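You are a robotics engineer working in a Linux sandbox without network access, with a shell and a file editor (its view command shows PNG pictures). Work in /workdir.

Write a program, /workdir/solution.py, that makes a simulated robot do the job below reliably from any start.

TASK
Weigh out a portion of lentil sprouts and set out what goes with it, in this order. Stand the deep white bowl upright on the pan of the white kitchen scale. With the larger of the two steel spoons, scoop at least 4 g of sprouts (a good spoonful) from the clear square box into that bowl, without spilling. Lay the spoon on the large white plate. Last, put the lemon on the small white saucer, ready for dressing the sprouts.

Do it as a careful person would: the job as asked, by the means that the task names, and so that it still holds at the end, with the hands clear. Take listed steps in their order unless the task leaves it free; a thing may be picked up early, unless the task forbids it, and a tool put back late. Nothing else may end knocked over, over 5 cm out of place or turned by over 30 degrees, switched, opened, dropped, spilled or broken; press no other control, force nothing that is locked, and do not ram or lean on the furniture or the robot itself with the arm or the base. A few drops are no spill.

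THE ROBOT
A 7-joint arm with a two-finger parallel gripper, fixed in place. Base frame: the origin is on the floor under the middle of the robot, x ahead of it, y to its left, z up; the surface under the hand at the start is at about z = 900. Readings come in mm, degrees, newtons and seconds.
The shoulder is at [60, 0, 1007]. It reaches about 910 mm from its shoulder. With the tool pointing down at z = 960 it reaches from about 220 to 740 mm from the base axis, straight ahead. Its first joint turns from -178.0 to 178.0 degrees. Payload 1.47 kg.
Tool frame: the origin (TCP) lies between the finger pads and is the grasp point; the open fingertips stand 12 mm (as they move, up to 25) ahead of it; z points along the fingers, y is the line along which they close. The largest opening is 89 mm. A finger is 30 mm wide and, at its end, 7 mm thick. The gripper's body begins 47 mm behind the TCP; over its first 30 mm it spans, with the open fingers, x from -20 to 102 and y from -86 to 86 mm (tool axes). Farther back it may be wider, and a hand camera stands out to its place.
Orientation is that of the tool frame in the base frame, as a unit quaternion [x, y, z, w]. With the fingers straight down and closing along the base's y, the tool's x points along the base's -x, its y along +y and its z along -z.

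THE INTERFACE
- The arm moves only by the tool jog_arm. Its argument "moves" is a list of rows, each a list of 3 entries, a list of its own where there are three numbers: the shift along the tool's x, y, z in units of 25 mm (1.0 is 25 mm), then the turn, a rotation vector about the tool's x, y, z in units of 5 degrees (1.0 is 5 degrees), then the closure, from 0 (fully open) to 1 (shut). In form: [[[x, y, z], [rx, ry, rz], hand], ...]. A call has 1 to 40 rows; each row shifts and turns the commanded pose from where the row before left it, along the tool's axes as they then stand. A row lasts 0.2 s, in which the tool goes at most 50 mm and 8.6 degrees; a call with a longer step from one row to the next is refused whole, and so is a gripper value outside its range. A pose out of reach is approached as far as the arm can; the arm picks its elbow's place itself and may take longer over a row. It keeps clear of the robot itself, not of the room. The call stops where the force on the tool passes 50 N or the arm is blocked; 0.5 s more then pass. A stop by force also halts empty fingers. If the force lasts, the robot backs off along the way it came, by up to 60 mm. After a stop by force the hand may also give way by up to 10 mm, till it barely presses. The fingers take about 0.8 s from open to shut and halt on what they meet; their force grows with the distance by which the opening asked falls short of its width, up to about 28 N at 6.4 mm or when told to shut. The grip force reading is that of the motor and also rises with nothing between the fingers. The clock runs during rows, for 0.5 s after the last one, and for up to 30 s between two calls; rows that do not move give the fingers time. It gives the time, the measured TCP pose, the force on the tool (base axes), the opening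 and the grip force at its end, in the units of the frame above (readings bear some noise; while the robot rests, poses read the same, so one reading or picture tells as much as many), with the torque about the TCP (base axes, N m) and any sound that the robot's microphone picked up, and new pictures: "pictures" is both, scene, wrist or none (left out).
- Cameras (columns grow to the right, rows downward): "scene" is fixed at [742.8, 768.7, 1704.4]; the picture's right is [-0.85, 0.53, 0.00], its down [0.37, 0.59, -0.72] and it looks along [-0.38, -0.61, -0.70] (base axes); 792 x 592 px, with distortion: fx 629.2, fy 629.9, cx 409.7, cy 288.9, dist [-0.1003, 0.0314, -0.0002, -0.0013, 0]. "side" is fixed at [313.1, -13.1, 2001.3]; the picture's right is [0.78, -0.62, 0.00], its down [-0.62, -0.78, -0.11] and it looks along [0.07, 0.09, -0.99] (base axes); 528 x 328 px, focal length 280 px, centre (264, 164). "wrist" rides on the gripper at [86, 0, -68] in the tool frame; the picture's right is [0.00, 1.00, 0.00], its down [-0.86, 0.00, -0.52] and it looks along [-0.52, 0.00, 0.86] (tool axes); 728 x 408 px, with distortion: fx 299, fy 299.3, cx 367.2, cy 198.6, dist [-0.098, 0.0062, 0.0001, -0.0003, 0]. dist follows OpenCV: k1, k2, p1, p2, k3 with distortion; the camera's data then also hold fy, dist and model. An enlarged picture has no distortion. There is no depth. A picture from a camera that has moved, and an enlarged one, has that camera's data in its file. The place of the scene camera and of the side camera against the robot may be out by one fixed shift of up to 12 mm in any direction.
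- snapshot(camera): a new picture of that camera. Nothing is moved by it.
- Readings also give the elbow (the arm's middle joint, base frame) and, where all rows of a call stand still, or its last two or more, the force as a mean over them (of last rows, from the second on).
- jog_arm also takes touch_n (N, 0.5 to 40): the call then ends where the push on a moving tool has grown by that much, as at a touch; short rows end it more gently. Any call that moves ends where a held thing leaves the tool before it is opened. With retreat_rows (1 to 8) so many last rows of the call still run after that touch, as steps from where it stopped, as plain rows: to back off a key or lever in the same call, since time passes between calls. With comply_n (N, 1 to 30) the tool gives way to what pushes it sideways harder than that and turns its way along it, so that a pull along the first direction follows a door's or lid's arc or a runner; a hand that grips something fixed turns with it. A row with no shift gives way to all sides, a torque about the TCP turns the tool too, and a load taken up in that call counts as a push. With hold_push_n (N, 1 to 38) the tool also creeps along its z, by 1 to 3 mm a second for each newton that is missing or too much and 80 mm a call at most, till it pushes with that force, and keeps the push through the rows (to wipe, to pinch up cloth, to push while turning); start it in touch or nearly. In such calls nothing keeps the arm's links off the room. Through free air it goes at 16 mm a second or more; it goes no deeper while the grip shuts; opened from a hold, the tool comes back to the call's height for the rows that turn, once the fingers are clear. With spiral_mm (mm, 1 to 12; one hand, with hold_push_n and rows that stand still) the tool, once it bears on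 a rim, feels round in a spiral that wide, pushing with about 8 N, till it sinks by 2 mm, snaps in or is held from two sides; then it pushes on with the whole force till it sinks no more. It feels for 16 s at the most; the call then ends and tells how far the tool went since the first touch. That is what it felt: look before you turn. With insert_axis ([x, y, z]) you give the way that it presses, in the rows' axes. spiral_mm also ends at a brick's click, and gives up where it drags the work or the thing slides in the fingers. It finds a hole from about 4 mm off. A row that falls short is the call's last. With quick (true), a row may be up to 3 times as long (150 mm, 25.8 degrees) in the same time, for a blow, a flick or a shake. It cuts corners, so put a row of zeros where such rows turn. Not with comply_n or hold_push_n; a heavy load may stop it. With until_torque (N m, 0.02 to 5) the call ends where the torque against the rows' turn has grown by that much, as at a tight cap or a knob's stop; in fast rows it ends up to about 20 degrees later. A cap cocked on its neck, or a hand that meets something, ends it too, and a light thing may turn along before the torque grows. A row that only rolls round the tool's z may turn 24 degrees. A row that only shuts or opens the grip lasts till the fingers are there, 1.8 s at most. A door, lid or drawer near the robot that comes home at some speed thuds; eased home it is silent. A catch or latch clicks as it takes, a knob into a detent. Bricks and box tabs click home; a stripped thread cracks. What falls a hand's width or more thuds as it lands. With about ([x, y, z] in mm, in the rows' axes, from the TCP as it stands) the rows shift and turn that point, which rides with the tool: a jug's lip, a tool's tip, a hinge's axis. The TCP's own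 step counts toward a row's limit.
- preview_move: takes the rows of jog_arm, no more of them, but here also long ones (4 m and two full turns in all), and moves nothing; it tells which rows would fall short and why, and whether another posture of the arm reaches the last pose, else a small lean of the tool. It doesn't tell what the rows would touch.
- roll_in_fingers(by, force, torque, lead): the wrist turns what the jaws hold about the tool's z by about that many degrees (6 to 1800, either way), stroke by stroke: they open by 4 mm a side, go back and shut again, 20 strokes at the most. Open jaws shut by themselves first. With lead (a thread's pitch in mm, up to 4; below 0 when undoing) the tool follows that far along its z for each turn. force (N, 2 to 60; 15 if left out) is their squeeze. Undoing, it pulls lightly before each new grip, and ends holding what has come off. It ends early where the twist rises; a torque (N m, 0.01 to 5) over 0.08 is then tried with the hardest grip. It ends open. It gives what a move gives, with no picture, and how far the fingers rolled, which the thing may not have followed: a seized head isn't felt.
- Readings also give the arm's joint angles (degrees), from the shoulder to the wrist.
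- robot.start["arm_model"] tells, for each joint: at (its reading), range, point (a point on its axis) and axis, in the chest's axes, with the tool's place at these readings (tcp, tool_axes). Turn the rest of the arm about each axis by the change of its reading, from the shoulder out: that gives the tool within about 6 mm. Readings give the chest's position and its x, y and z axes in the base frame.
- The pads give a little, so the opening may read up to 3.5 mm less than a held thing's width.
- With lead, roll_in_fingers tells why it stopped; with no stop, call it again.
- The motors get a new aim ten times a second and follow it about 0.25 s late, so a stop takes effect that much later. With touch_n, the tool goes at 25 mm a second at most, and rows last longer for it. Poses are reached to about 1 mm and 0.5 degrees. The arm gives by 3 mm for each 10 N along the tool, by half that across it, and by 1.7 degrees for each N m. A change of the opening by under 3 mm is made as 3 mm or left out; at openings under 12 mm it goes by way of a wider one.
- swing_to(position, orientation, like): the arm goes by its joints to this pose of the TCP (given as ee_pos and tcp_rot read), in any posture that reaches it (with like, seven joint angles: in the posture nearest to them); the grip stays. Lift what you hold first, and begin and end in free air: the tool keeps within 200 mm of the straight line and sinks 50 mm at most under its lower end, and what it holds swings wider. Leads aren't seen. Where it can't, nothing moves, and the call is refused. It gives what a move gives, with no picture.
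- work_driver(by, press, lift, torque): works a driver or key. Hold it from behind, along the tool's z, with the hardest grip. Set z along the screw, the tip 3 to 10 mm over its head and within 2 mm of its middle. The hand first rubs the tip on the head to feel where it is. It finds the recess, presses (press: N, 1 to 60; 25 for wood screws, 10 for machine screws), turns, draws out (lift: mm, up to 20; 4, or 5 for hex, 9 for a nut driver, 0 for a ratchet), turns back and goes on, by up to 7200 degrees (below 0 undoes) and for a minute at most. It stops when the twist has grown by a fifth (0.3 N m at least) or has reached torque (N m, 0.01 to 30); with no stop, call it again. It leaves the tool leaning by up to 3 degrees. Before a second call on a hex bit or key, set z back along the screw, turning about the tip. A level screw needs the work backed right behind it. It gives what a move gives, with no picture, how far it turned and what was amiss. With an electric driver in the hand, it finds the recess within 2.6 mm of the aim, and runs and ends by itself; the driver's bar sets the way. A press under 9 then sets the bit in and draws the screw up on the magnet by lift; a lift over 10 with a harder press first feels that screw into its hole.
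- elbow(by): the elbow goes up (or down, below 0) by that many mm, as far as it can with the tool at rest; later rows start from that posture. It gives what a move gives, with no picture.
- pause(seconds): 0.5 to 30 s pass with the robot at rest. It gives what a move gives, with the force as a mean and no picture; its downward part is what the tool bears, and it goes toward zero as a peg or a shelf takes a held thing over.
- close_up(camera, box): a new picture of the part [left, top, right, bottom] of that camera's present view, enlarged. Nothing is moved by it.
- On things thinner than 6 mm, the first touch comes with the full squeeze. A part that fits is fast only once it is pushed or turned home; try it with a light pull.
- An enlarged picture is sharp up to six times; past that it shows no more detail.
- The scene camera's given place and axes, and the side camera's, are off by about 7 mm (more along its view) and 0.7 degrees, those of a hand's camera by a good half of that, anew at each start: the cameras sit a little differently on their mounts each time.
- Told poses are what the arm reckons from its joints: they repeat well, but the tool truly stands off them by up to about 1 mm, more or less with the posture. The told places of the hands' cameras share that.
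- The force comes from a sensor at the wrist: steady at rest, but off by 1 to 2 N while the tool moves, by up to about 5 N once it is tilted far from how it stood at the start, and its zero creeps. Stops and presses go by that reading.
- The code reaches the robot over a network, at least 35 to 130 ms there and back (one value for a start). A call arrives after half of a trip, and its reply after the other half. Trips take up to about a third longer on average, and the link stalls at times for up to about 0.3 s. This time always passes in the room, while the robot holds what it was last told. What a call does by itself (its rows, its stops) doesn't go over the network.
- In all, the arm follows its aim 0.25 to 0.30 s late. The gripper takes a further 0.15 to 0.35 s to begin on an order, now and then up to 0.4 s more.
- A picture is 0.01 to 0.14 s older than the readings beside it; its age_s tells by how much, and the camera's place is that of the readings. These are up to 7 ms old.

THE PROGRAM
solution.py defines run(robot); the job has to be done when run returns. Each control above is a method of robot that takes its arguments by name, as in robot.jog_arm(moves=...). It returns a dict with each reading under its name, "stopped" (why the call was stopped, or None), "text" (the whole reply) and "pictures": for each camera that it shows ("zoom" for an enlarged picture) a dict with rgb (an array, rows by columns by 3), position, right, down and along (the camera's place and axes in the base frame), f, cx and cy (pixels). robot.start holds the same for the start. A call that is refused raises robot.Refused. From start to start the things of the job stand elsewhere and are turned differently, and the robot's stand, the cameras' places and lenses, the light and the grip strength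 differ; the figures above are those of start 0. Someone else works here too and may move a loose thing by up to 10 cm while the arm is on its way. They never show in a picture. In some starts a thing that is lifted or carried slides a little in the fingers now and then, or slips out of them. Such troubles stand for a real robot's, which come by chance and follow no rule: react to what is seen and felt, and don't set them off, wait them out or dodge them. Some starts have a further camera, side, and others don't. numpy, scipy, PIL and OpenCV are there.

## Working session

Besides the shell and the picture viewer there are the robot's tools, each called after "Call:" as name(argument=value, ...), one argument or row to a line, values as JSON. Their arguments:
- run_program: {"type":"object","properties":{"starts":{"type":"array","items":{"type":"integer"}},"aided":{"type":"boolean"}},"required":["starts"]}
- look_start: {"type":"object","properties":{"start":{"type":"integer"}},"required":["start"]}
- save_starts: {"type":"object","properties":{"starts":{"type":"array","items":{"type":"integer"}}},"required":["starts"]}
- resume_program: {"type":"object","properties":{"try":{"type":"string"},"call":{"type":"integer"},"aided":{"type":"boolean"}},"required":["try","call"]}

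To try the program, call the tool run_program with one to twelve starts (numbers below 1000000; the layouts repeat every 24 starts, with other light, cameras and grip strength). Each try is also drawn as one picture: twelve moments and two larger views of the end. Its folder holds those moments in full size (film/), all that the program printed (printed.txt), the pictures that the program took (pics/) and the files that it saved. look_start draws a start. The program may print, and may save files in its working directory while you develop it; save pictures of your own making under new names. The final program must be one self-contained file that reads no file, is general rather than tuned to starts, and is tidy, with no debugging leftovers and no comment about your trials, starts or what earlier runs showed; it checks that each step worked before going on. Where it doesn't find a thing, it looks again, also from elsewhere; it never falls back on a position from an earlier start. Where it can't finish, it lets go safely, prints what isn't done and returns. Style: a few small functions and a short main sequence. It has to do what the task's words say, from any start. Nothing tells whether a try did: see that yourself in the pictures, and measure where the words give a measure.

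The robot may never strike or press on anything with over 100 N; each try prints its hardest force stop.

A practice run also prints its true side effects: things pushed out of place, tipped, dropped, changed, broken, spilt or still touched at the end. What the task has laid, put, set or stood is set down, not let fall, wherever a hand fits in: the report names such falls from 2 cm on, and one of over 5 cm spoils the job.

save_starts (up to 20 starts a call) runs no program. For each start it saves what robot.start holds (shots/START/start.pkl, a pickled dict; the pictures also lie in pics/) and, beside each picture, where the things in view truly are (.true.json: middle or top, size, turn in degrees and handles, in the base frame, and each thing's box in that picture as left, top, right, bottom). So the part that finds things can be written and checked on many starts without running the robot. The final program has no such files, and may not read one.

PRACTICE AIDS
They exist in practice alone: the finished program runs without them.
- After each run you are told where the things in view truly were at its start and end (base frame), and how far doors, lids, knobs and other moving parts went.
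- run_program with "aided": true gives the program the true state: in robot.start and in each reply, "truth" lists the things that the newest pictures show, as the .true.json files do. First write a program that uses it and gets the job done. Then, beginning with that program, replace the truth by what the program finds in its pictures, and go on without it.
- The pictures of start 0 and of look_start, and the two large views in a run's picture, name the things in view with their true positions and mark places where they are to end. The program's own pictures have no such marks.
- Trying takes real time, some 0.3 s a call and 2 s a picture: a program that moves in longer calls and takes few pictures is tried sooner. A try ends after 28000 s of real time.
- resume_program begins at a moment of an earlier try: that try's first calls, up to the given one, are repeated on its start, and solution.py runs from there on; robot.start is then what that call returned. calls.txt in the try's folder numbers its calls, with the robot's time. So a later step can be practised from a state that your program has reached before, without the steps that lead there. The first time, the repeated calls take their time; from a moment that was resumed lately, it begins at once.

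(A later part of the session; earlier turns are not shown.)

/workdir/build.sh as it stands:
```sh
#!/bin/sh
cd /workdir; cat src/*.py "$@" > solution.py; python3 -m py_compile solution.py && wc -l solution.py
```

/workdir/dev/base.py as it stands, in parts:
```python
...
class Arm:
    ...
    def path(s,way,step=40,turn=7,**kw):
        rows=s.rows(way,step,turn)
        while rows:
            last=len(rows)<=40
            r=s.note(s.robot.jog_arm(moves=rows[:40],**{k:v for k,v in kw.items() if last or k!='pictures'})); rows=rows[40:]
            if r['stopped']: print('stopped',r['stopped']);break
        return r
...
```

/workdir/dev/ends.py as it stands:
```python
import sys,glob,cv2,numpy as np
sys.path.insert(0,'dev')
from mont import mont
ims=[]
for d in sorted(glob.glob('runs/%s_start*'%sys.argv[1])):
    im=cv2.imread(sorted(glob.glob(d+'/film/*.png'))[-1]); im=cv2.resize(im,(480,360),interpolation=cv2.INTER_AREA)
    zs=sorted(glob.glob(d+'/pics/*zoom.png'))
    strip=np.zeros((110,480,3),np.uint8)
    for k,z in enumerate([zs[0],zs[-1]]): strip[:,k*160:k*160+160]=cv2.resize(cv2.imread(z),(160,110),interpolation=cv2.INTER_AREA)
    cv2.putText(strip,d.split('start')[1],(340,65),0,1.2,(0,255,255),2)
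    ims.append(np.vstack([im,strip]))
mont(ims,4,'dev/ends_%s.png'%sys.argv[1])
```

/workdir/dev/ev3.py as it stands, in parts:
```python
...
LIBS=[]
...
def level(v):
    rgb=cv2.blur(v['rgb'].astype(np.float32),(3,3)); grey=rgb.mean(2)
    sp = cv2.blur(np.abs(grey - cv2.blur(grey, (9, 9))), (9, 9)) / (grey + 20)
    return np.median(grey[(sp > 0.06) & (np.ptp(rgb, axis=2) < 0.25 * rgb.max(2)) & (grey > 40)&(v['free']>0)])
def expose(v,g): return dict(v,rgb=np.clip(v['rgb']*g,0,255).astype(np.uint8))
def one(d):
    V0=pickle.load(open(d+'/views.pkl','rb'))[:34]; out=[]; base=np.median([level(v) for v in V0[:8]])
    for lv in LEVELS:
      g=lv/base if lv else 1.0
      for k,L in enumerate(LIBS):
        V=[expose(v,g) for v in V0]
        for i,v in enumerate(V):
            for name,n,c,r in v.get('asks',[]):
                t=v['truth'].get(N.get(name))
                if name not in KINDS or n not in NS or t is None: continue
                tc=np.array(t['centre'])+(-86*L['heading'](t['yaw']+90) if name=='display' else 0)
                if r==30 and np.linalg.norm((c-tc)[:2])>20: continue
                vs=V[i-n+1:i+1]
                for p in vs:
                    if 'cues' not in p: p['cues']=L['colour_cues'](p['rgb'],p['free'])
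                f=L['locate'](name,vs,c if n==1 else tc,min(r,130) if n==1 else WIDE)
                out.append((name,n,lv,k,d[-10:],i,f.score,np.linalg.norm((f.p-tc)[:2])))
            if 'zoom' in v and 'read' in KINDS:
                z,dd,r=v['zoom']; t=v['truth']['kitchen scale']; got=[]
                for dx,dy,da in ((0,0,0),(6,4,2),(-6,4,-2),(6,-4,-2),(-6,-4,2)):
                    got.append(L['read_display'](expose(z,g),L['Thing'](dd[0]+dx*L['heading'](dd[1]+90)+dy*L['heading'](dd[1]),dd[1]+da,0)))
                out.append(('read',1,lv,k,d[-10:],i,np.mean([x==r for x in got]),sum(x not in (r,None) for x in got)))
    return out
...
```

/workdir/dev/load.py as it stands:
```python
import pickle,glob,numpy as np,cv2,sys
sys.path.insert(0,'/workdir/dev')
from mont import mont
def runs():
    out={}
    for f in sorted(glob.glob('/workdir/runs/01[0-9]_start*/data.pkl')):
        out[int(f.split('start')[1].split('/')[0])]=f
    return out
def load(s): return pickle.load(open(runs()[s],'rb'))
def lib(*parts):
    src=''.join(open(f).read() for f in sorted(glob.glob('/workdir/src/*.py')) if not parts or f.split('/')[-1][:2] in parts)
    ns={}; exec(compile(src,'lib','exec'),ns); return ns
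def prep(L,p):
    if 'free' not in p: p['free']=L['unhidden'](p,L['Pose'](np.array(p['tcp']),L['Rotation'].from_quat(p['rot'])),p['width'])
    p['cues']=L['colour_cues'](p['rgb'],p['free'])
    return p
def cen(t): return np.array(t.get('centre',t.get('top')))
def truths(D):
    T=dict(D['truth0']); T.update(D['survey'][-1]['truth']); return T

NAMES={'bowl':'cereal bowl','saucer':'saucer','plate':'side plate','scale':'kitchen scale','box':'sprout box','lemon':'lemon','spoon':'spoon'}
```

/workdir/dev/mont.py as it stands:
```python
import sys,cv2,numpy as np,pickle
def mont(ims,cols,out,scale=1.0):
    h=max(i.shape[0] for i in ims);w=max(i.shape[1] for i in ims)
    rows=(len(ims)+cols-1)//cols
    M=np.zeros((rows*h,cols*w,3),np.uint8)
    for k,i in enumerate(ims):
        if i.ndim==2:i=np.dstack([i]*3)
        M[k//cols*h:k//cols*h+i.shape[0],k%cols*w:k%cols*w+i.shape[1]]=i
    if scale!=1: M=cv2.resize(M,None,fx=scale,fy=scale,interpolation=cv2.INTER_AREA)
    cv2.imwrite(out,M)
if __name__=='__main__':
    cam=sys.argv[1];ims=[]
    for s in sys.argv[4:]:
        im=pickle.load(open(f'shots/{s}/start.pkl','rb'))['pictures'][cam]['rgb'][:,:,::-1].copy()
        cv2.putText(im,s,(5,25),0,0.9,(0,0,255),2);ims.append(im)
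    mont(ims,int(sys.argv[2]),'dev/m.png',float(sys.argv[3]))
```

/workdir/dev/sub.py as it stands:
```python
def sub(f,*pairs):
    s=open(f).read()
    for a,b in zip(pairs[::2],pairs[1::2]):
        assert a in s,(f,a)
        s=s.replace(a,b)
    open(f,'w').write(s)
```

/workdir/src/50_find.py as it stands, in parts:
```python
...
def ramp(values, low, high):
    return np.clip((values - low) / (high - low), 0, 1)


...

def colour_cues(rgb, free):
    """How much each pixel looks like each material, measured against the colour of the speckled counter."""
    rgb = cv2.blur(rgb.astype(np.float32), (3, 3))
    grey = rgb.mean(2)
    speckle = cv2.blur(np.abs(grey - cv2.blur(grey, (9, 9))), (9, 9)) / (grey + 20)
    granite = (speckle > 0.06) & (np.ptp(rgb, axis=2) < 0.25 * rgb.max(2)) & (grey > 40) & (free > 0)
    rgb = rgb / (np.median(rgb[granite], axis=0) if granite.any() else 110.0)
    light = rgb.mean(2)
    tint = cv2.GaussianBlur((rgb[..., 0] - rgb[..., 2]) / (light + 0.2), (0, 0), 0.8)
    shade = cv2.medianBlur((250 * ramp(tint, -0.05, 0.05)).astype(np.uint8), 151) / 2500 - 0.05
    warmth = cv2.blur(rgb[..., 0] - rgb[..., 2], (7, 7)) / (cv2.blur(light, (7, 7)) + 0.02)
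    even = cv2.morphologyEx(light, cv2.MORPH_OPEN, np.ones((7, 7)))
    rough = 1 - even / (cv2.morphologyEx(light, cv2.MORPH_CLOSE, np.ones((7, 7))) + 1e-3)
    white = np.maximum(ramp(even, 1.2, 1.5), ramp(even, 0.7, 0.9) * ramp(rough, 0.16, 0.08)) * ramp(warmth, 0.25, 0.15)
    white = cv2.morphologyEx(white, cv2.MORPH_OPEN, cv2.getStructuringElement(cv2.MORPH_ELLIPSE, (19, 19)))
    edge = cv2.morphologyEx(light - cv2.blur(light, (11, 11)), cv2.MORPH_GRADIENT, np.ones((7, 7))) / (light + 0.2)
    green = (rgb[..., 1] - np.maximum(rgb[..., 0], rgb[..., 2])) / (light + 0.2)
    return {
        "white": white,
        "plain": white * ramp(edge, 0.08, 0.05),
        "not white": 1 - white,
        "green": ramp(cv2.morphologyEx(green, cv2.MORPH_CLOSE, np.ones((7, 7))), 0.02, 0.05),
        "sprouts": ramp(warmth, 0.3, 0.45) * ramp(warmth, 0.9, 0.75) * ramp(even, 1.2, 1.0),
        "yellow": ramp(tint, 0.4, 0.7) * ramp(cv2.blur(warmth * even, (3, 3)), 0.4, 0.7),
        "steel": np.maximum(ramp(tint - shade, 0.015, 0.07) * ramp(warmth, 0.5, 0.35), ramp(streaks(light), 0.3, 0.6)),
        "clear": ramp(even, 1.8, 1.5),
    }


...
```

```bash
cd /workdir && python3 - <<'EOF'
import sys; sys.path.insert(0,'dev')
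from sub import sub
sub('src/50_find.py',
'''def colour_cues(rgb, free):
    """How much each pixel looks like each material, measured against the colour of the speckled counter."""
    rgb = cv2.blur(rgb.astype(np.float32), (3, 3))
    grey = rgb.mean(2)
    speckle = cv2.blur(np.abs(grey - cv2.blur(grey, (9, 9))), (9, 9)) / (grey + 20)
    granite = (speckle > 0.06) & (np.ptp(rgb, axis=2) < 0.25 * rgb.max(2)) & (grey > 40) & (free > 0)
    rgb = rgb / (np.median(rgb[granite], axis=0) if granite.any() else 110.0)
''','''def counter_colour(rgb, free):
    """The middling colour of the counter, which is the greyest of the speckled surfaces."""
    grey = rgb.mean(2)
    speckle = cv2.blur(np.abs(grey - cv2.blur(grey, (9, 9))), (9, 9)) / (grey + 20)
    speckled = rgb[(speckle > 0.06) & (grey > 40) & (free > 0)]
    if not len(speckled):
        return 110.0
    saturation = np.ptp(speckled, axis=1) / speckled.max(1)
    return np.median(speckled[saturation < max(0.25, np.percentile(saturation, 25) + 0.12)], axis=0)


def colour_cues(rgb, free):
    """How much each pixel looks like each material, measured against the colour of the counter."""
    rgb = cv2.blur(rgb.astype(np.float32), (3, 3))
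    rgb = rgb / counter_colour(rgb, free)
''')
s=open('dev/ev3.py').read()
s=s.replace("def expose(v,g): return dict(v,rgb=np.clip(v['rgb']*g,0,255).astype(np.uint8))",
"def expose(v,g):\n    lin=-np.log(1-(v['rgb']/256.)**2.2)*g\n    return dict(v,rgb=(256*(1-np.exp(-lin))**(1/2.2)+.5).clip(0,255).astype(np.uint8))")
s=s.replace("base=np.median([level(v) for v in V0[:8]])","base=LIBS[0]['counter_colour'](cv2.blur(V0[3]['rgb'].astype(np.float32),(3,3)),V0[3]['free']); lin=lambda c:-np.log(1-(c/256.)**2.2)")
s=s.replace("g=lv/base if lv else 1.0","g=lin(base.mean()*np.array(CASTS[lv]))/lin(base) if lv else 1.0")
open('dev/ev4.py','w').write(s)
open('dev/v6.py','w').write("KINDS=['bowl','bowl on scale','scale','spoon','box','plate','lemon','saucer','spoon on plate','read']; NS=(1,8); WIDE=200\nVARIANTS=[[]]\nCASTS={1:(1.21,.96,.83),2:(.83,1.02,1.15),3:(.93,1.1,.97),4:(1.05,.9,1.05)}\n")
EOF
python3 dev/ev4.py dev/v6.py 0 040 | cut -c1-110; time python3 dev/ev4.py dev/v6.py 0,1,2,3,4 030_start62 030_start97 030_start112 024_start103 | awk '{k=$1" "$2" "$3; print}' | sed -E 's/ +/ /g' > dev/o.txt; python3 - <<'EOF'
import re
from collections import defaultdict
D=defaultdict(list)
for l in open('/workdir/dev/o.txt'):
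    m=re.match(r'(.*?) (\d) (\d) 0 n \d+ score \[ ?(\S+) .*err \[.* (\S+)\]',l)
    D[m[1],m[2]].append('%s/%s'%(m[4],m[5]))
for k,v in D.items(): print(k,*v)
EOF
```

```text
bowl 1 0 0 n 4 score [0.58 0.58 0.61] 0_start180 9 err [1. 3. 3.] 0_start180 9 0.58
bowl 8 0 0 n 1 score [0.84 0.84 0.84] 0_start180 7 err [2. 2. 2.] 0_start180 7 0.84
bowl on scale 1 0 0 n 1 score [0.6 0.6 0.6] 0_start180 15 err [3. 3. 3.] 0_start180 15 0.60
box 8 0 0 n 1 score [0.53 0.53 0.53] 0_start180 7 err [6. 6. 6.] 0_start180 7 0.53
lemon 8 0 0 n 1 score [0.84 0.84 0.84] 0_start180 7 err [5. 5. 5.] 0_start180 7 0.84
plate 8 0 0 n 1 score [0.82 0.82 0.82] 0_start180 7 err [2. 2. 2.] 0_start180 7 0.82
read 1 0 0 n 1 score [1. 1. 1.] 0_start180 16 err [0. 0. 0.] 0_start180 16 1.00
saucer 8 0 0 n 1 score [0.85 0.85 0.85] 0_start180 7 err [5. 5. 5.] 0_start180 7 0.85
scale 1 0 0 n 3 score [0.71 0.74 0.85] 0_start180 16 err [2. 3. 3.] 0_start180 14 0.85
scale 8 0 0 n 1 score [0.73 0.73 0.73] 0_start180 7 err [4. 4. 4.] 0_start180 7 0.73
spoon 8 0 0 n 1 score [0.48 0.48 0.48] 0_start180 7 err [2. 2. 2.] 0_start180 7 0.48
('bowl', '1') 0.58/4. 0.58/4. 0.58/3. 0.58/4. 0.58/4.
('bowl', '8') 0.67/5. 0.78/5. 0.15/5. 0.78/5. 0.78/5.
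('bowl on scale', '1') 0.52/6. 0.52/6. 0.48/6. 0.52/6. 0.52/6.
('box', '1') 0.47/6. 0.45/6. 0.45/6. 0.48/6. 0.46/6.
('box', '8') 0.61/8. 0.61/8. 0.58/9. 0.61/8. 0.61/8.
('lemon', '1') 0.84/7. 0.83/7. 0.85/7. 0.84/7. 0.84/7.
('lemon', '8') 0.76/4. 0.76/4. 0.77/4. 0.76/4. 0.76/4.
('plate', '1') 0.64/3. 0.68/3. 0.21/3. 0.72/3. 0.71/3.
('plate', '8') 0.69/3. 0.73/3. 0.17/3. 0.73/3. 0.73/3.
('read', '1') 1./0. 1./0. 1./0. 1./0. 1./0.
('saucer', '1') 0.66/4. 0.66/4. 0.47/3. 0.66/4. 0.66/4.
('saucer', '8') 0.87/8. 0.87/8. 0.47/8. 0.87/8. 0.87/8.
('scale', '1') 0.34/39. 0.34/39. 0.34/39. 0.34/39. 0.34/39.
('scale', '8') 0.72/7. 0.74/7. 0.29/7. 0.74/7. 0.74/7.
('spoon', '1') 0.61/5. 0.59/5. 0.58/5. 0.63/5. 0.66/5.
('spoon', '8') 0.66/5. 0.48/5. 0.59/5. 0.66/5. 0.64/5.
('spoon on plate', '1') 0.5/7. 0.5/7. 0.47/7. 0.5/7. 0.5/7.
real	1m44.066s
user	3m14.026s
sys	0m1.183s
```

```bash
cd /workdir && python3 - <<'EOF'
import sys; sys.path.insert(0,'dev')
from sub import sub
sub('src/50_find.py',
'''def colour_cues(rgb, free):
    """How much each pixel looks like each material, measured against the colour of the counter."""
    rgb = cv2.blur(rgb.astype(np.float32), (3, 3))
    rgb = rgb / counter_colour(rgb, free)
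''','''def warmth_of(rgb):
    return cv2.blur(rgb[..., 0] - rgb[..., 2], (7, 7)) / (cv2.blur(rgb.mean(2), (7, 7)) + 0.02)


def colour_cues(picture, free):
    """How much each pixel looks like each material, measured against the colour of the counter."""
    picture = cv2.blur(picture.astype(np.float32), (3, 3))
    rgb = picture / counter_colour(picture, free)
''',
'''    warmth = cv2.blur(rgb[..., 0] - rgb[..., 2], (7, 7)) / (cv2.blur(light, (7, 7)) + 0.02)
''','''    warmth = warmth_of(rgb)
    neutral = ramp(np.minimum(warmth, warmth_of(picture)), 0.25, 0.15)  # highlights lose the camera's colour cast
''',
''' * ramp(warmth, 0.25, 0.15)
''',''' * neutral
''')
EOF
cat > dev/tab.py <<'EOF'
import re,sys
from collections import defaultdict
D=defaultdict(list)
for l in sys.stdin:
    m=re.match(r'(.*?) (\d) (\d+) \d n \d+ score \[ ?(\S+) .*err \[.* (\S+)\]',re.sub(' +',' ',l))
    D[m[1],m[2]].append('%s/%s'%(m[4],m[5]))
for k,v in D.items(): print(*k,*v)
EOF
time python3 dev/ev4.py dev/v6.py 0,1,2 030 024_start103 024_start107 022_start91 040 | python3 dev/tab.py; echo; python3 dev/ev4.py dev/v6.py 0 024_start10 025 | python3 dev/tab.py | tr '\n' ';'
```

```text
bowl 1 0.53/7. 0.58/7. 0.54/7.
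bowl 8 0.77/5. 0.78/5. 0.78/5.
bowl on scale 1 0.52/6. 0.52/6. 0.52/6.
box 1 0.44/6. 0.43/6. 0.24/21.
box 8 0.34/8. 0.41/8. 0.13/9.
lemon 1 0.67/8. 0.58/7. 0.61/8.
lemon 8 0.76/5. 0.66/5. 0.72/5.
plate 1 0.65/3. 0.66/3. 0.66/3.
plate 8 0.68/3. 0.73/3. 0.7/3.
read 1 1./0. 1./0. 1./0.
saucer 1 0.66/4. 0.66/5. 0.66/4.
saucer 8 0.75/8. 0.76/8. 0.76/8.
scale 1 0.34/39. 0.34/39. 0.34/39.
scale 8 0.73/7. 0.73/7. 0.74/7.
spoon 1 0.5/5. 0.2/113. 0.32/68.
spoon 8 0.42/5. 0.25/190. 0.28/6.
spoon on plate 1 0.5/7. 0.5/7. 0.5/7.

bowl 1 0.5/7.;bowl 8 0.75/5.;bowl on scale 1 0.54/6.;box 1 0.41/7.;box 8 0.51/9.;lemon 1 0.79/8.;lemon 8 0.76/5.;plate 1 0.63/4.;plate 8 0.72/5.;read 1 0.6/0.;saucer 1 0.66/3.;saucer 8 0.79/10.;scale 1 0.65/6.;scale 8 0.7/8.;spoon 1 0.56/5.;spoon 8 0.51/5.;spoon on plate 1 0.54/9.;
real	2m25.575s
user	4m22.399s
sys	0m2.242s
```

```bash
cd /workdir && sed -i "s/^KINDS=.*; NS/KINDS=['spoon','box']; NS/" dev/v6.py && python3 dev/ev4.py dev/v6.py 0,1,2 030_start62 030_start72 030_start97 030_start112 024_start103 024_start107 022_start91 040 | python3 dev/tab.py; ./build.sh && awk 'length>120' solution.py; cp solution.py dev/final4.py; grep -cE "truth|pickle|_LOG" solution.py
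```

```text
box 1 0.47/6. 0.45/6. 0.45/6.
box 8 0.53/8. 0.53/8. 0.53/9.
spoon 1 0.59/5. 0.51/5. 0.54/5.
spoon 8 0.48/5. 0.39/5. 0.57/5.
894 solution.py
0
```

Call:
run_program(
  starts=[189,190,192,193,194,195,196,197,198,199,224,225],
)

```text
start 189: the simulator could not run this start; take another

start 190: the program ran to its end; ended at 230 s after 162 calls; force stops 0; side effects: none; picture: runs/041_start190/film.png
truly, at the start (base frame, mm): cereal bowl middle [382.0, -76.0, 934.0], turned -178.0 degrees; kitchen scale pan top [693.0, -32.0, 918.0], turned -90.0 degrees; spoon middle [417.0, 246.0, 909.0], turned -8.0 degrees; sprout box middle [620.0, 200.0, 933.0], turned -90.0 degrees; side plate middle [432.0, 565.0, 910.0], turned 19.0 degrees; lemon middle [466.0, 136.0, 928.0], turned -75.0 degrees; saucer middle [663.0, 465.0, 909.0], turned -179.0 degrees; kitchen scale tare button middle [589.0, -87.0, 919.0], slid to -0.0 (shut 0.0, open 2.0); kitchen scale middle [675.0, -32.0, 909.0], turned -90.0 degrees; sponge middle [600.0, -395.0, 916.0]
truly, at the end (base frame, mm): cereal bowl middle [697.0, -32.0, 952.0], turned 114.0 degrees; kitchen scale pan top [693.0, -32.0, 918.0], turned -90.0 degrees; spoon middle [434.0, 567.0, 922.0], turned 57.0 degrees; sprout box middle [620.0, 200.0, 933.0], turned -90.0 degrees; side plate middle [432.0, 565.0, 910.0], turned 19.0 degrees; lemon middle [654.0, 468.0, 932.0], turned -136.0 degrees; saucer middle [663.0, 465.0, 909.0], turned -179.0 degrees; bottle cap middle [784.0, 593.0, 1086.0], turned -70.0 degrees; oil bottle middle [784.0, 593.0, 996.0], turned -70.0 degrees; box lid middle [920.0, 300.0, 905.0], turned -90.0 degrees
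truly, parts that move: kitchen scale tare button slides from 0 (shut) to 2 (open) mm: -0 at the start, -0 to -0 on the way, -0 at the end; kettle switch turns from 0 (shut) to 14 (open) degrees: 0 at the start, 0 to 0 on the way, 0 at the end; dial turns from 0 (shut) to 355 (open) degrees: 0 at the start, 0 to 0 on the way, 0 at the end; kettle lid turns from 0 (shut) to 82 (open) degrees: -0 at the start, -0 to -0 on the way, -0 at the end
7 g of sprouts in the bowl
Done.

start 192: the program ran to its end; ended at 201 s after 145 calls; force stops 0; side effects: none; picture: runs/041_start192/film.png
truly, at the start (base frame, mm): cereal bowl middle [369.0, -221.0, 934.0], turned -104.0 degrees; kitchen scale pan top [643.0, -182.0, 918.0], turned -90.0 degrees; spoon middle [370.0, 30.0, 909.0], turned 0.0 degrees; sprout box middle [570.0, 50.0, 933.0], turned -90.0 degrees; side plate middle [391.0, 477.0, 910.0], turned -77.0 degrees; lemon middle [406.0, -50.0, 928.0], turned -163.0 degrees; saucer middle [557.0, 246.0, 909.0], turned -105.0 degrees
truly, at the end (base frame, mm): cereal bowl middle [648.0, -184.0, 952.0], turned -168.0 degrees; kitchen scale pan top [643.0, -182.0, 918.0], turned -90.0 degrees; spoon middle [391.0, 479.0, 923.0], turned 54.0 degrees; sprout box middle [570.0, 50.0, 933.0], turned -90.0 degrees; side plate middle [391.0, 477.0, 910.0], turned -77.0 degrees; lemon middle [560.0, 248.0, 932.0], turned -153.0 degrees; saucer middle [557.0, 246.0, 909.0], turned -105.0 degrees; bottle cap middle [734.0, 443.0, 1086.0], turned -70.0 degrees; oil bottle middle [734.0, 443.0, 996.0], turned -70.0 degrees; box lid middle [870.0, 150.0, 905.0], turned -90.0 degrees
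truly, parts that move: kitchen scale tare button slides from 0 (shut) to 2 (open) mm: -0 at the start, -0 to -0 on the way, -0 at the end; kettle switch turns from 0 (shut) to 14 (open) degrees: 0 at the start, 0 to 0 on the way, 0 at the end; dial turns from 0 (shut) to 355 (open) degrees: 0 at the start, 0 to 0 on the way, 0 at the end; kettle lid turns from 0 (shut) to 82 (open) degrees: -0 at the start, -0 to -0 on the way, -0 at the end
6 g of sprouts in the bowl
Done.

start 193: the program ran to its end; ended at 202 s after 144 calls; force stops 0; side effects: none; picture: runs/041_start193/film.png
truly, at the start (base frame, mm): cereal bowl middle [370.0, -250.0, 934.0], turned -90.0 degrees; kitchen scale pan top [643.0, -232.0, 918.0], turned -90.0 degrees; spoon middle [366.0, 0.0, 909.0], turned 139.0 degrees; sprout box middle [570.0, 0.0, 933.0], turned -90.0 degrees; side plate middle [362.0, 432.0, 910.0], turned -140.0 degrees; lemon middle [390.0, -120.0, 928.0], turned 0.0 degrees; saucer middle [667.0, 209.0, 909.0], turned 74.0 degrees; bottle cap middle [734.0, 393.0, 1086.0], turned -70.0 degrees
truly, at the end (base frame, mm): cereal bowl middle [648.0, -233.0, 952.0], turned -154.0 degrees; kitchen scale pan top [643.0, -232.0, 918.0], turned -90.0 degrees; spoon middle [364.0, 434.0, 922.0], turned 55.0 degrees; sprout box middle [570.0, 0.0, 933.0], turned -90.0 degrees; side plate middle [362.0, 432.0, 910.0], turned -140.0 degrees; lemon middle [663.0, 208.0, 932.0], turned 20.0 degrees; saucer middle [667.0, 209.0, 909.0], turned 74.0 degrees; bottle cap middle [734.0, 393.0, 1086.0], turned -70.0 degrees; oil bottle middle [734.0, 393.0, 996.0], turned -70.0 degrees; box lid middle [870.0, 100.0, 905.0], turned -90.0 degrees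; fruit dish middle [875.0, 463.0, 938.0], turned -90.0 degrees
truly, parts that move: kitchen scale tare button slides from 0 (shut) to 2 (open) mm: -0 at the start, -0 to -0 on the way, -0 at the end; kettle switch turns from 0 (shut) to 14 (open) degrees: 0 at the start, 0 to 0 on the way, 0 at the end; dial turns from 0 (shut) to 355 (open) degrees: 0 at the start, 0 to 0 on the way, 0 at the end; kettle lid turns from 0 (shut) to 82 (open) degrees: -0 at the start, -0 to -0 on the way, -0 at the end; top counter drawer slides from 0 (shut) to 475 (open) mm: 0 at the start, 0 to 0 on the way, 0 at the end; cupboard lamp switch rocker turns from -7 (shut) to 7 (open) degrees: -7 at the start, -7 to -7 on the way, -7 at the end
8 g of sprouts in the bowl
Done.

start 194: the program ran to its end; ended at 202 s after 143 calls; force stops 0; side effects: none; picture: runs/041_start194/film.png
truly, at the start (base frame, mm): cereal bowl middle [491.0, 206.0, 934.0], turned 135.0 degrees; kitchen scale pan top [654.0, 397.0, 918.0], turned -45.0 degrees; spoon middle [219.0, 460.0, 909.0], turned -14.0 degrees; sprout box middle [438.0, 509.0, 933.0], turned -45.0 degrees; side plate middle [25.0, 638.0, 910.0], turned -155.0 degrees; lemon middle [396.0, 297.0, 928.0], turned 45.0 degrees; saucer middle [332.0, 727.0, 909.0], turned -138.0 degrees; kitchen scale tare button middle [619.0, 285.0, 919.0], slid to -0.0 (shut 0.0, open 2.0); kitchen scale middle [641.0, 384.0, 909.0], turned -45.0 degrees
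truly, at the end (base frame, mm): cereal bowl middle [655.0, 400.0, 952.0], turned 64.0 degrees; kitchen scale pan top [654.0, 397.0, 918.0], turned -45.0 degrees; spoon middle [26.0, 632.0, 922.0], turned 92.0 degrees; sprout box middle [438.0, 509.0, 933.0], turned -45.0 degrees; side plate middle [25.0, 638.0, 910.0], turned -155.0 degrees; lemon middle [330.0, 721.0, 932.0], turned 65.0 degrees; saucer middle [332.0, 727.0, 909.0], turned -138.0 degrees; bottle cap middle [276.0, 903.0, 1086.0], turned -25.0 degrees; oil bottle middle [276.0, 903.0, 996.0], turned -25.0 degrees; box lid middle [580.0, 792.0, 905.0], turned -45.0 degrees
truly, parts that move: kitchen scale tare button slides from 0 (shut) to 2 (open) mm: -0 at the start, -0 to -0 on the way, -0 at the end; kettle switch turns from 0 (shut) to 14 (open) degrees: 0 at the start, 0 to 0 on the way, 0 at the end; dial turns from 0 (shut) to 355 (open) degrees: 0 at the start, 0 to 0 on the way, 0 at the end; kettle lid turns from 0 (shut) to 82 (open) degrees: -0 at the start, -0 to -0 on the way, -0 at the end; left bowl cupboard door turns from 0 (shut) to 108 (open) degrees: 0 at the start, 0 to 0 on the way, 0 at the end; top counter drawer slides from 0 (shut) to 475 (open) mm: 0 at the start, 0 to 0 on the way, 0 at the end
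7 g of sprouts in the bowl
Done.

start 195: the program ran to its end; ended at 278 s after 195 calls; force stops 0; side effects: none; picture: runs/041_start195/film.png
truly, at the start (base frame, mm): cereal bowl middle [154.0, -297.0, 934.0], turned -47.0 degrees; kitchen scale pan top [397.0, -513.0, 918.0], turned -135.0 degrees; spoon middle [392.0, -107.0, 909.0], turned 170.0 degrees; sprout box middle [509.0, -297.0, 933.0], turned -135.0 degrees; side plate middle [540.0, 30.0, 910.0], turned -38.0 degrees; lemon middle [297.0, -255.0, 928.0], turned -45.0 degrees; saucer middle [776.0, -37.0, 909.0], turned 41.0 degrees; kitchen scale tare button middle [284.0, -478.0, 919.0], slid to -0.0 (shut 0.0, open 2.0); kitchen scale middle [384.0, -500.0, 909.0], turned -135.0 degrees; sponge middle [74.0, -704.0, 916.0]
truly, at the end (base frame, mm): cereal bowl middle [400.0, -514.0, 952.0], turned -108.0 degrees; kitchen scale pan top [397.0, -513.0, 918.0], turned -135.0 degrees; spoon middle [540.0, 33.0, 922.0], turned 4.0 degrees; sprout box middle [509.0, -297.0, 933.0], turned -135.0 degrees; side plate middle [540.0, 30.0, 910.0], turned -38.0 degrees; lemon middle [772.0, -36.0, 932.0], turned 8.0 degrees; saucer middle [776.0, -37.0, 909.0], turned 41.0 degrees; bottle cap middle [903.0, -135.0, 1086.0], turned -115.0 degrees; oil bottle middle [903.0, -135.0, 996.0], turned -115.0 degrees; tumbler middle [955.0, 106.0, 946.0], turned -135.0 degrees
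truly, parts that move: kitchen scale tare button slides from 0 (shut) to 2 (open) mm: -0 at the start, -0 to -0 on the way, -0 at the end; kettle switch turns from 0 (shut) to 14 (open) degrees: 0 at the start, 0 to 0 on the way, 0 at the end; dial turns from 0 (shut) to 355 (open) degrees: 0 at the start, 0 to 0 on the way, 0 at the end; kettle lid turns from 0 (shut) to 82 (open) degrees: -0 at the start, -0 to -0 on the way, -0 at the end; left bowl cupboard door turns from 0 (shut) to 108 (open) degrees: 0 at the start, 0 to 0 on the way, 0 at the end; top counter drawer slides from 0 (shut) to 475 (open) mm: 0 at the start, 0 to 0 on the way, 0 at the end; second counter drawer slides from 0 (shut) to 475 (open) mm: 0 at the start, 0 to 0 on the way, 0 at the end
Setback: the bowl slid in the fingers
6 g of sprouts in the bowl
Done.

start 196: the program ran to its end; ended at 197 s after 143 calls; force stops 0; side effects: none; picture: runs/041_start196/film.png
truly, at the start (base frame, mm): cereal bowl middle [419.0, 184.0, 934.0], turned 136.0 degrees; kitchen scale pan top [583.0, 397.0, 918.0], turned -45.0 degrees; spoon middle [194.0, 371.0, 909.0], turned -148.0 degrees; sprout box middle [367.0, 509.0, 933.0], turned -45.0 degrees; side plate middle [22.0, 537.0, 910.0], turned 138.0 degrees; lemon middle [330.0, 320.0, 928.0], turned -120.0 degrees; saucer middle [197.0, 684.0, 909.0], turned -149.0 degrees
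truly, at the end (base frame, mm): cereal bowl middle [585.0, 401.0, 952.0], turned 70.0 degrees; kitchen scale pan top [583.0, 397.0, 918.0], turned -45.0 degrees; spoon middle [23.0, 536.0, 922.0], turned 94.0 degrees; sprout box middle [367.0, 509.0, 933.0], turned -45.0 degrees; side plate middle [22.0, 537.0, 910.0], turned 138.0 degrees; lemon middle [198.0, 686.0, 932.0], turned -97.0 degrees; saucer middle [197.0, 684.0, 909.0], turned -149.0 degrees; bottle cap middle [205.0, 903.0, 1086.0], turned -25.0 degrees; oil bottle middle [205.0, 903.0, 996.0], turned -25.0 degrees; box lid middle [509.0, 792.0, 905.0], turned -45.0 degrees
truly, parts that move: kitchen scale tare button slides from 0 (shut) to 2 (open) mm: -0 at the start, -0 to -0 on the way, -0 at the end; kettle switch turns from 0 (shut) to 14 (open) degrees: 0 at the start, 0 to 0 on the way, 0 at the end; dial turns from 0 (shut) to 355 (open) degrees: 0 at the start, 0 to 0 on the way, 0 at the end; kettle lid turns from 0 (shut) to 82 (open) degrees: -0 at the start, -0 to -0 on the way, -0 at the end; left bowl cupboard door turns from 0 (shut) to 108 (open) degrees: 0 at the start, 0 to 0 on the way, 0 at the end
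7 g of sprouts in the bowl
Done.

start 197: the program ran to its end; ended at 261 s after 196 calls; force stops 0; side effects: none; picture: runs/041_start197/film.png
truly, at the start (base frame, mm): cereal bowl middle [385.0, -142.0, 934.0], turned 84.0 degrees; kitchen scale pan top [643.0, -82.0, 918.0], turned -90.0 degrees; spoon middle [289.0, 131.0, 909.0], turned -91.0 degrees; sprout box middle [570.0, 150.0, 933.0], turned -90.0 degrees; side plate middle [367.0, 422.0, 910.0], turned -118.0 degrees; lemon middle [391.0, 65.0, 928.0], turned -33.0 degrees; saucer middle [662.0, 397.0, 909.0], turned 74.0 degrees; kitchen scale tare button middle [539.0, -137.0, 919.0], slid to -0.0 (shut 0.0, open 2.0); kitchen scale middle [625.0, -82.0, 909.0], turned -90.0 degrees
truly, at the end (base frame, mm): cereal bowl middle [646.0, -82.0, 952.0], turned 20.0 degrees; kitchen scale pan top [643.0, -82.0, 918.0], turned -90.0 degrees; spoon middle [368.0, 422.0, 923.0], turned 56.0 degrees; sprout box middle [570.0, 150.0, 933.0], turned -90.0 degrees; side plate middle [367.0, 422.0, 910.0], turned -118.0 degrees; lemon middle [659.0, 394.0, 932.0], turned 32.0 degrees; saucer middle [662.0, 397.0, 909.0], turned 74.0 degrees; bottle cap middle [734.0, 543.0, 1086.0], turned -70.0 degrees; oil bottle middle [734.0, 543.0, 996.0], turned -70.0 degrees; box lid middle [870.0, 250.0, 905.0], turned -90.0 degrees
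truly, parts that move: kitchen scale tare button slides from 0 (shut) to 2 (open) mm: -0 at the start, -0 to -0 on the way, -0 at the end; kettle switch turns from 0 (shut) to 14 (open) degrees: 0 at the start, 0 to 0 on the way, 0 at the end; dial turns from 0 (shut) to 355 (open) degrees: 0 at the start, 0 to 0 on the way, 0 at the end; kettle lid turns from 0 (shut) to 82 (open) degrees: -0 at the start, -0 to -0 on the way, -0 at the end; left bowl cupboard door turns from 0 (shut) to 108 (open) degrees: 0 at the start, 0 to 0 on the way, 0 at the end
Setback: lost sight of the spoon
6 g of sprouts in the bowl
Done.

start 198: the program ran to its end; ended at 205 s after 145 calls; force stops 0; side effects: none; picture: runs/041_start198/film.png
truly, at the start (base frame, mm): cereal bowl middle [440.0, -201.0, 934.0], turned -149.0 degrees; kitchen scale pan top [643.0, -32.0, 918.0], turned -90.0 degrees; spoon middle [315.0, 163.0, 909.0], turned -98.0 degrees; sprout box middle [570.0, 200.0, 933.0], turned -90.0 degrees; side plate middle [365.0, 527.0, 910.0], turned -171.0 degrees; lemon middle [414.0, 59.0, 928.0], turned 76.0 degrees; saucer middle [579.0, 535.0, 909.0], turned 168.0 degrees; kitchen scale tare button middle [539.0, -87.0, 919.0], slid to -0.0 (shut 0.0, open 2.0); kitchen scale middle [625.0, -32.0, 909.0], turned -90.0 degrees
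truly, at the end (base frame, mm): cereal bowl middle [649.0, -29.0, 952.0], turned 156.0 degrees; kitchen scale pan top [643.0, -32.0, 918.0], turned -90.0 degrees; spoon middle [369.0, 529.0, 923.0], turned 60.0 degrees; sprout box middle [570.0, 200.0, 933.0], turned -90.0 degrees; side plate middle [365.0, 527.0, 910.0], turned -171.0 degrees; lemon middle [577.0, 532.0, 932.0], turned 53.0 degrees; saucer middle [579.0, 535.0, 909.0], turned 168.0 degrees; bottle cap middle [734.0, 593.0, 1086.0], turned -70.0 degrees; oil bottle middle [734.0, 593.0, 996.0], turned -70.0 degrees; tumbler middle [600.0, 800.0, 946.0], turned -90.0 degrees; box lid middle [870.0, 300.0, 905.0], turned -90.0 degrees
truly, parts that move: kitchen scale tare button slides from 0 (shut) to 2 (open) mm: -0 at the start, -0 to -0 on the way, -0 at the end; kettle switch turns from 0 (shut) to 14 (open) degrees: 0 at the start, 0 to 0 on the way, 0 at the end; dial turns from 0 (shut) to 355 (open) degrees: 0 at the start, 0 to 0 on the way, 0 at the end; kettle lid turns from 0 (shut) to 82 (open) degrees: -0 at the start, -0 to -0 on the way, -0 at the end; top counter drawer slides from 0 (shut) to 475 (open) mm: 0 at the start, 0 to 0 on the way, 0 at the end
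7 g of sprouts in the bowl
Done.

start 199: the program ran to its end; ended at 204 s after 143 calls; force stops 0; side effects: none; picture: runs/041_start199/film.png
truly, at the start (base frame, mm): cereal bowl middle [496.0, 156.0, 934.0], turned 134.0 degrees; kitchen scale pan top [619.0, 361.0, 918.0], turned -45.0 degrees; spoon middle [276.0, 318.0, 909.0], turned 45.0 degrees; sprout box middle [403.0, 474.0, 933.0], turned -45.0 degrees; side plate middle [135.0, 452.0, 910.0], turned -42.0 degrees; lemon middle [319.0, 237.0, 928.0], turned 108.0 degrees; saucer middle [211.0, 669.0, 909.0], turned 131.0 degrees; kitchen scale tare button middle [584.0, 249.0, 919.0], slid to -0.0 (shut 0.0, open 2.0); kitchen scale middle [606.0, 349.0, 909.0], turned -45.0 degrees
truly, at the end (base frame, mm): cereal bowl middle [622.0, 365.0, 952.0], turned 67.0 degrees; kitchen scale pan top [619.0, 361.0, 918.0], turned -45.0 degrees; spoon middle [136.0, 454.0, 922.0], turned 81.0 degrees; sprout box middle [403.0, 474.0, 933.0], turned -45.0 degrees; side plate middle [135.0, 452.0, 910.0], turned -42.0 degrees; lemon middle [211.0, 665.0, 932.0], turned 78.0 degrees; saucer middle [211.0, 669.0, 909.0], turned 131.0 degrees; bottle cap middle [241.0, 868.0, 1086.0], turned -25.0 degrees; oil bottle middle [241.0, 868.0, 996.0], turned -25.0 degrees; tumbler middle [0.0, 919.0, 946.0], turned -45.0 degrees
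truly, parts that move: kitchen scale tare button slides from 0 (shut) to 2 (open) mm: -0 at the start, -0 to -0 on the way, -0 at the end; kettle switch turns from 0 (shut) to 14 (open) degrees: 0 at the start, 0 to 0 on the way, 0 at the end; dial turns from 0 (shut) to 355 (open) degrees: 0 at the start, 0 to 0 on the way, 0 at the end; left bowl cupboard door turns from 0 (shut) to 108 (open) degrees: 0 at the start, 0 to 0 on the way, 0 at the end; top counter drawer slides from 0 (shut) to 475 (open) mm: 0 at the start, 0 to 0 on the way, 0 at the end
6 g of sprouts in the bowl
Done.

start 224: the program ran to its end; ended at 314 s after 238 calls; force stops 0; side effects: none; picture: runs/041_start224/film.png
truly, at the start (base frame, mm): cereal bowl middle [366.0, 144.0, 934.0], turned -141.0 degrees; kitchen scale pan top [583.0, 397.0, 918.0], turned -45.0 degrees; spoon middle [221.0, 359.0, 909.0], turned -160.0 degrees; sprout box middle [368.0, 509.0, 933.0], turned -45.0 degrees; side plate middle [65.0, 501.0, 910.0], turned 51.0 degrees; lemon middle [293.0, 279.0, 928.0], turned 39.0 degrees; saucer middle [137.0, 759.0, 909.0], turned 121.0 degrees; kitchen scale tare button middle [549.0, 284.0, 919.0], slid to -0.0 (shut 0.0, open 2.0); kitchen scale middle [571.0, 384.0, 909.0], turned -45.0 degrees
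truly, at the end (base frame, mm): cereal bowl middle [586.0, 400.0, 952.0], turned 151.0 degrees; kitchen scale pan top [583.0, 397.0, 918.0], turned -45.0 degrees; spoon middle [67.0, 501.0, 922.0], turned 90.0 degrees; sprout box middle [368.0, 509.0, 933.0], turned -45.0 degrees; side plate middle [65.0, 501.0, 910.0], turned 51.0 degrees; lemon middle [137.0, 755.0, 932.0], turned 86.0 degrees; saucer middle [137.0, 759.0, 909.0], turned 120.0 degrees; bottle cap middle [205.0, 903.0, 1086.0], turned -25.0 degrees; oil bottle middle [205.0, 903.0, 996.0], turned -25.0 degrees; tumbler middle [-35.0, 955.0, 946.0], turned -45.0 degrees
truly, parts that move: kitchen scale tare button slides from 0 (shut) to 2 (open) mm: -0 at the start, -0 to -0 on the way, -0 at the end; kettle switch turns from 0 (shut) to 14 (open) degrees: 0 at the start, 0 to 0 on the way, 0 at the end; dial turns from 0 (shut) to 355 (open) degrees: 0 at the start, 0 to 0 on the way, 0 at the end; kettle lid turns from 0 (shut) to 82 (open) degrees: -0 at the start, -0 to -0 on the way, -0 at the end; left bowl cupboard door turns from 0 (shut) to 108 (open) degrees: 0 at the start, 0 to 0 on the way, 0 at the end; top counter drawer slides from 0 (shut) to 475 (open) mm: 0 at the start, 0 to 0 on the way, 0 at the end; mill head turns from 0 (shut) to 360 (open) degrees: 0 at the start, 0 to 0 on the way, 0 at the end
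Setback: the spoon slipped out of the fingers
Setback: the spoon slipped out of the fingers
8 g of sprouts in the bowl
Done.

start 225: the program ran to its end; ended at 200 s after 145 calls; force stops 0; side effects: none; picture: runs/041_start225/film.png
truly, at the start (base frame, mm): cereal bowl middle [380.0, 156.0, 934.0], turned 62.0 degrees; kitchen scale pan top [583.0, 397.0, 918.0], turned -45.0 degrees; spoon middle [225.0, 360.0, 909.0], turned -150.0 degrees; sprout box middle [367.0, 509.0, 933.0], turned -45.0 degrees; side plate middle [85.0, 509.0, 910.0], turned -45.0 degrees; lemon middle [325.0, 297.0, 928.0], turned 45.0 degrees; saucer middle [185.0, 693.0, 909.0], turned 144.0 degrees
truly, at the end (base frame, mm): cereal bowl middle [586.0, 403.0, 952.0], turned -7.0 degrees; kitchen scale pan top [583.0, 397.0, 918.0], turned -45.0 degrees; spoon middle [83.0, 510.0, 923.0], turned 87.0 degrees; sprout box middle [367.0, 509.0, 933.0], turned -45.0 degrees; side plate middle [85.0, 509.0, 910.0], turned -45.0 degrees; lemon middle [184.0, 689.0, 932.0], turned 78.0 degrees; saucer middle [185.0, 693.0, 909.0], turned 144.0 degrees; bottle cap middle [205.0, 903.0, 1086.0], turned -25.0 degrees; oil bottle middle [205.0, 903.0, 996.0], turned -25.0 degrees; box lid middle [509.0, 792.0, 905.0], turned -45.0 degrees
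truly, parts that move: kitchen scale tare button slides from 0 (shut) to 2 (open) mm: -0 at the start, -0 to -0 on the way, -0 at the end; kettle switch turns from 0 (shut) to 14 (open) degrees: 0 at the start, 0 to 0 on the way, 0 at the end; dial turns from 0 (shut) to 355 (open) degrees: 0 at the start, 0 to 0 on the way, 0 at the end; kettle lid turns from 0 (shut) to 82 (open) degrees: -0 at the start, -0 to -0 on the way, -0 at the end
7 g of sprouts in the bowl
Done.
```

```bash
cd /workdir && cmp solution.py dev/final4.py && echo same && wc -l solution.py && python3 -m py_compile solution.py && echo compiled && python3 dev/ends.py 041; ls -la dev/ends_041.png; grep -nE "truth|open\(|pickle|imwrite|np\.load|np\.save" solution.py
```

```text
same
894 solution.py
compiled
-rw-r--r-- 1 agent agent 3824706 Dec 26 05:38 dev/ends_041.png
```

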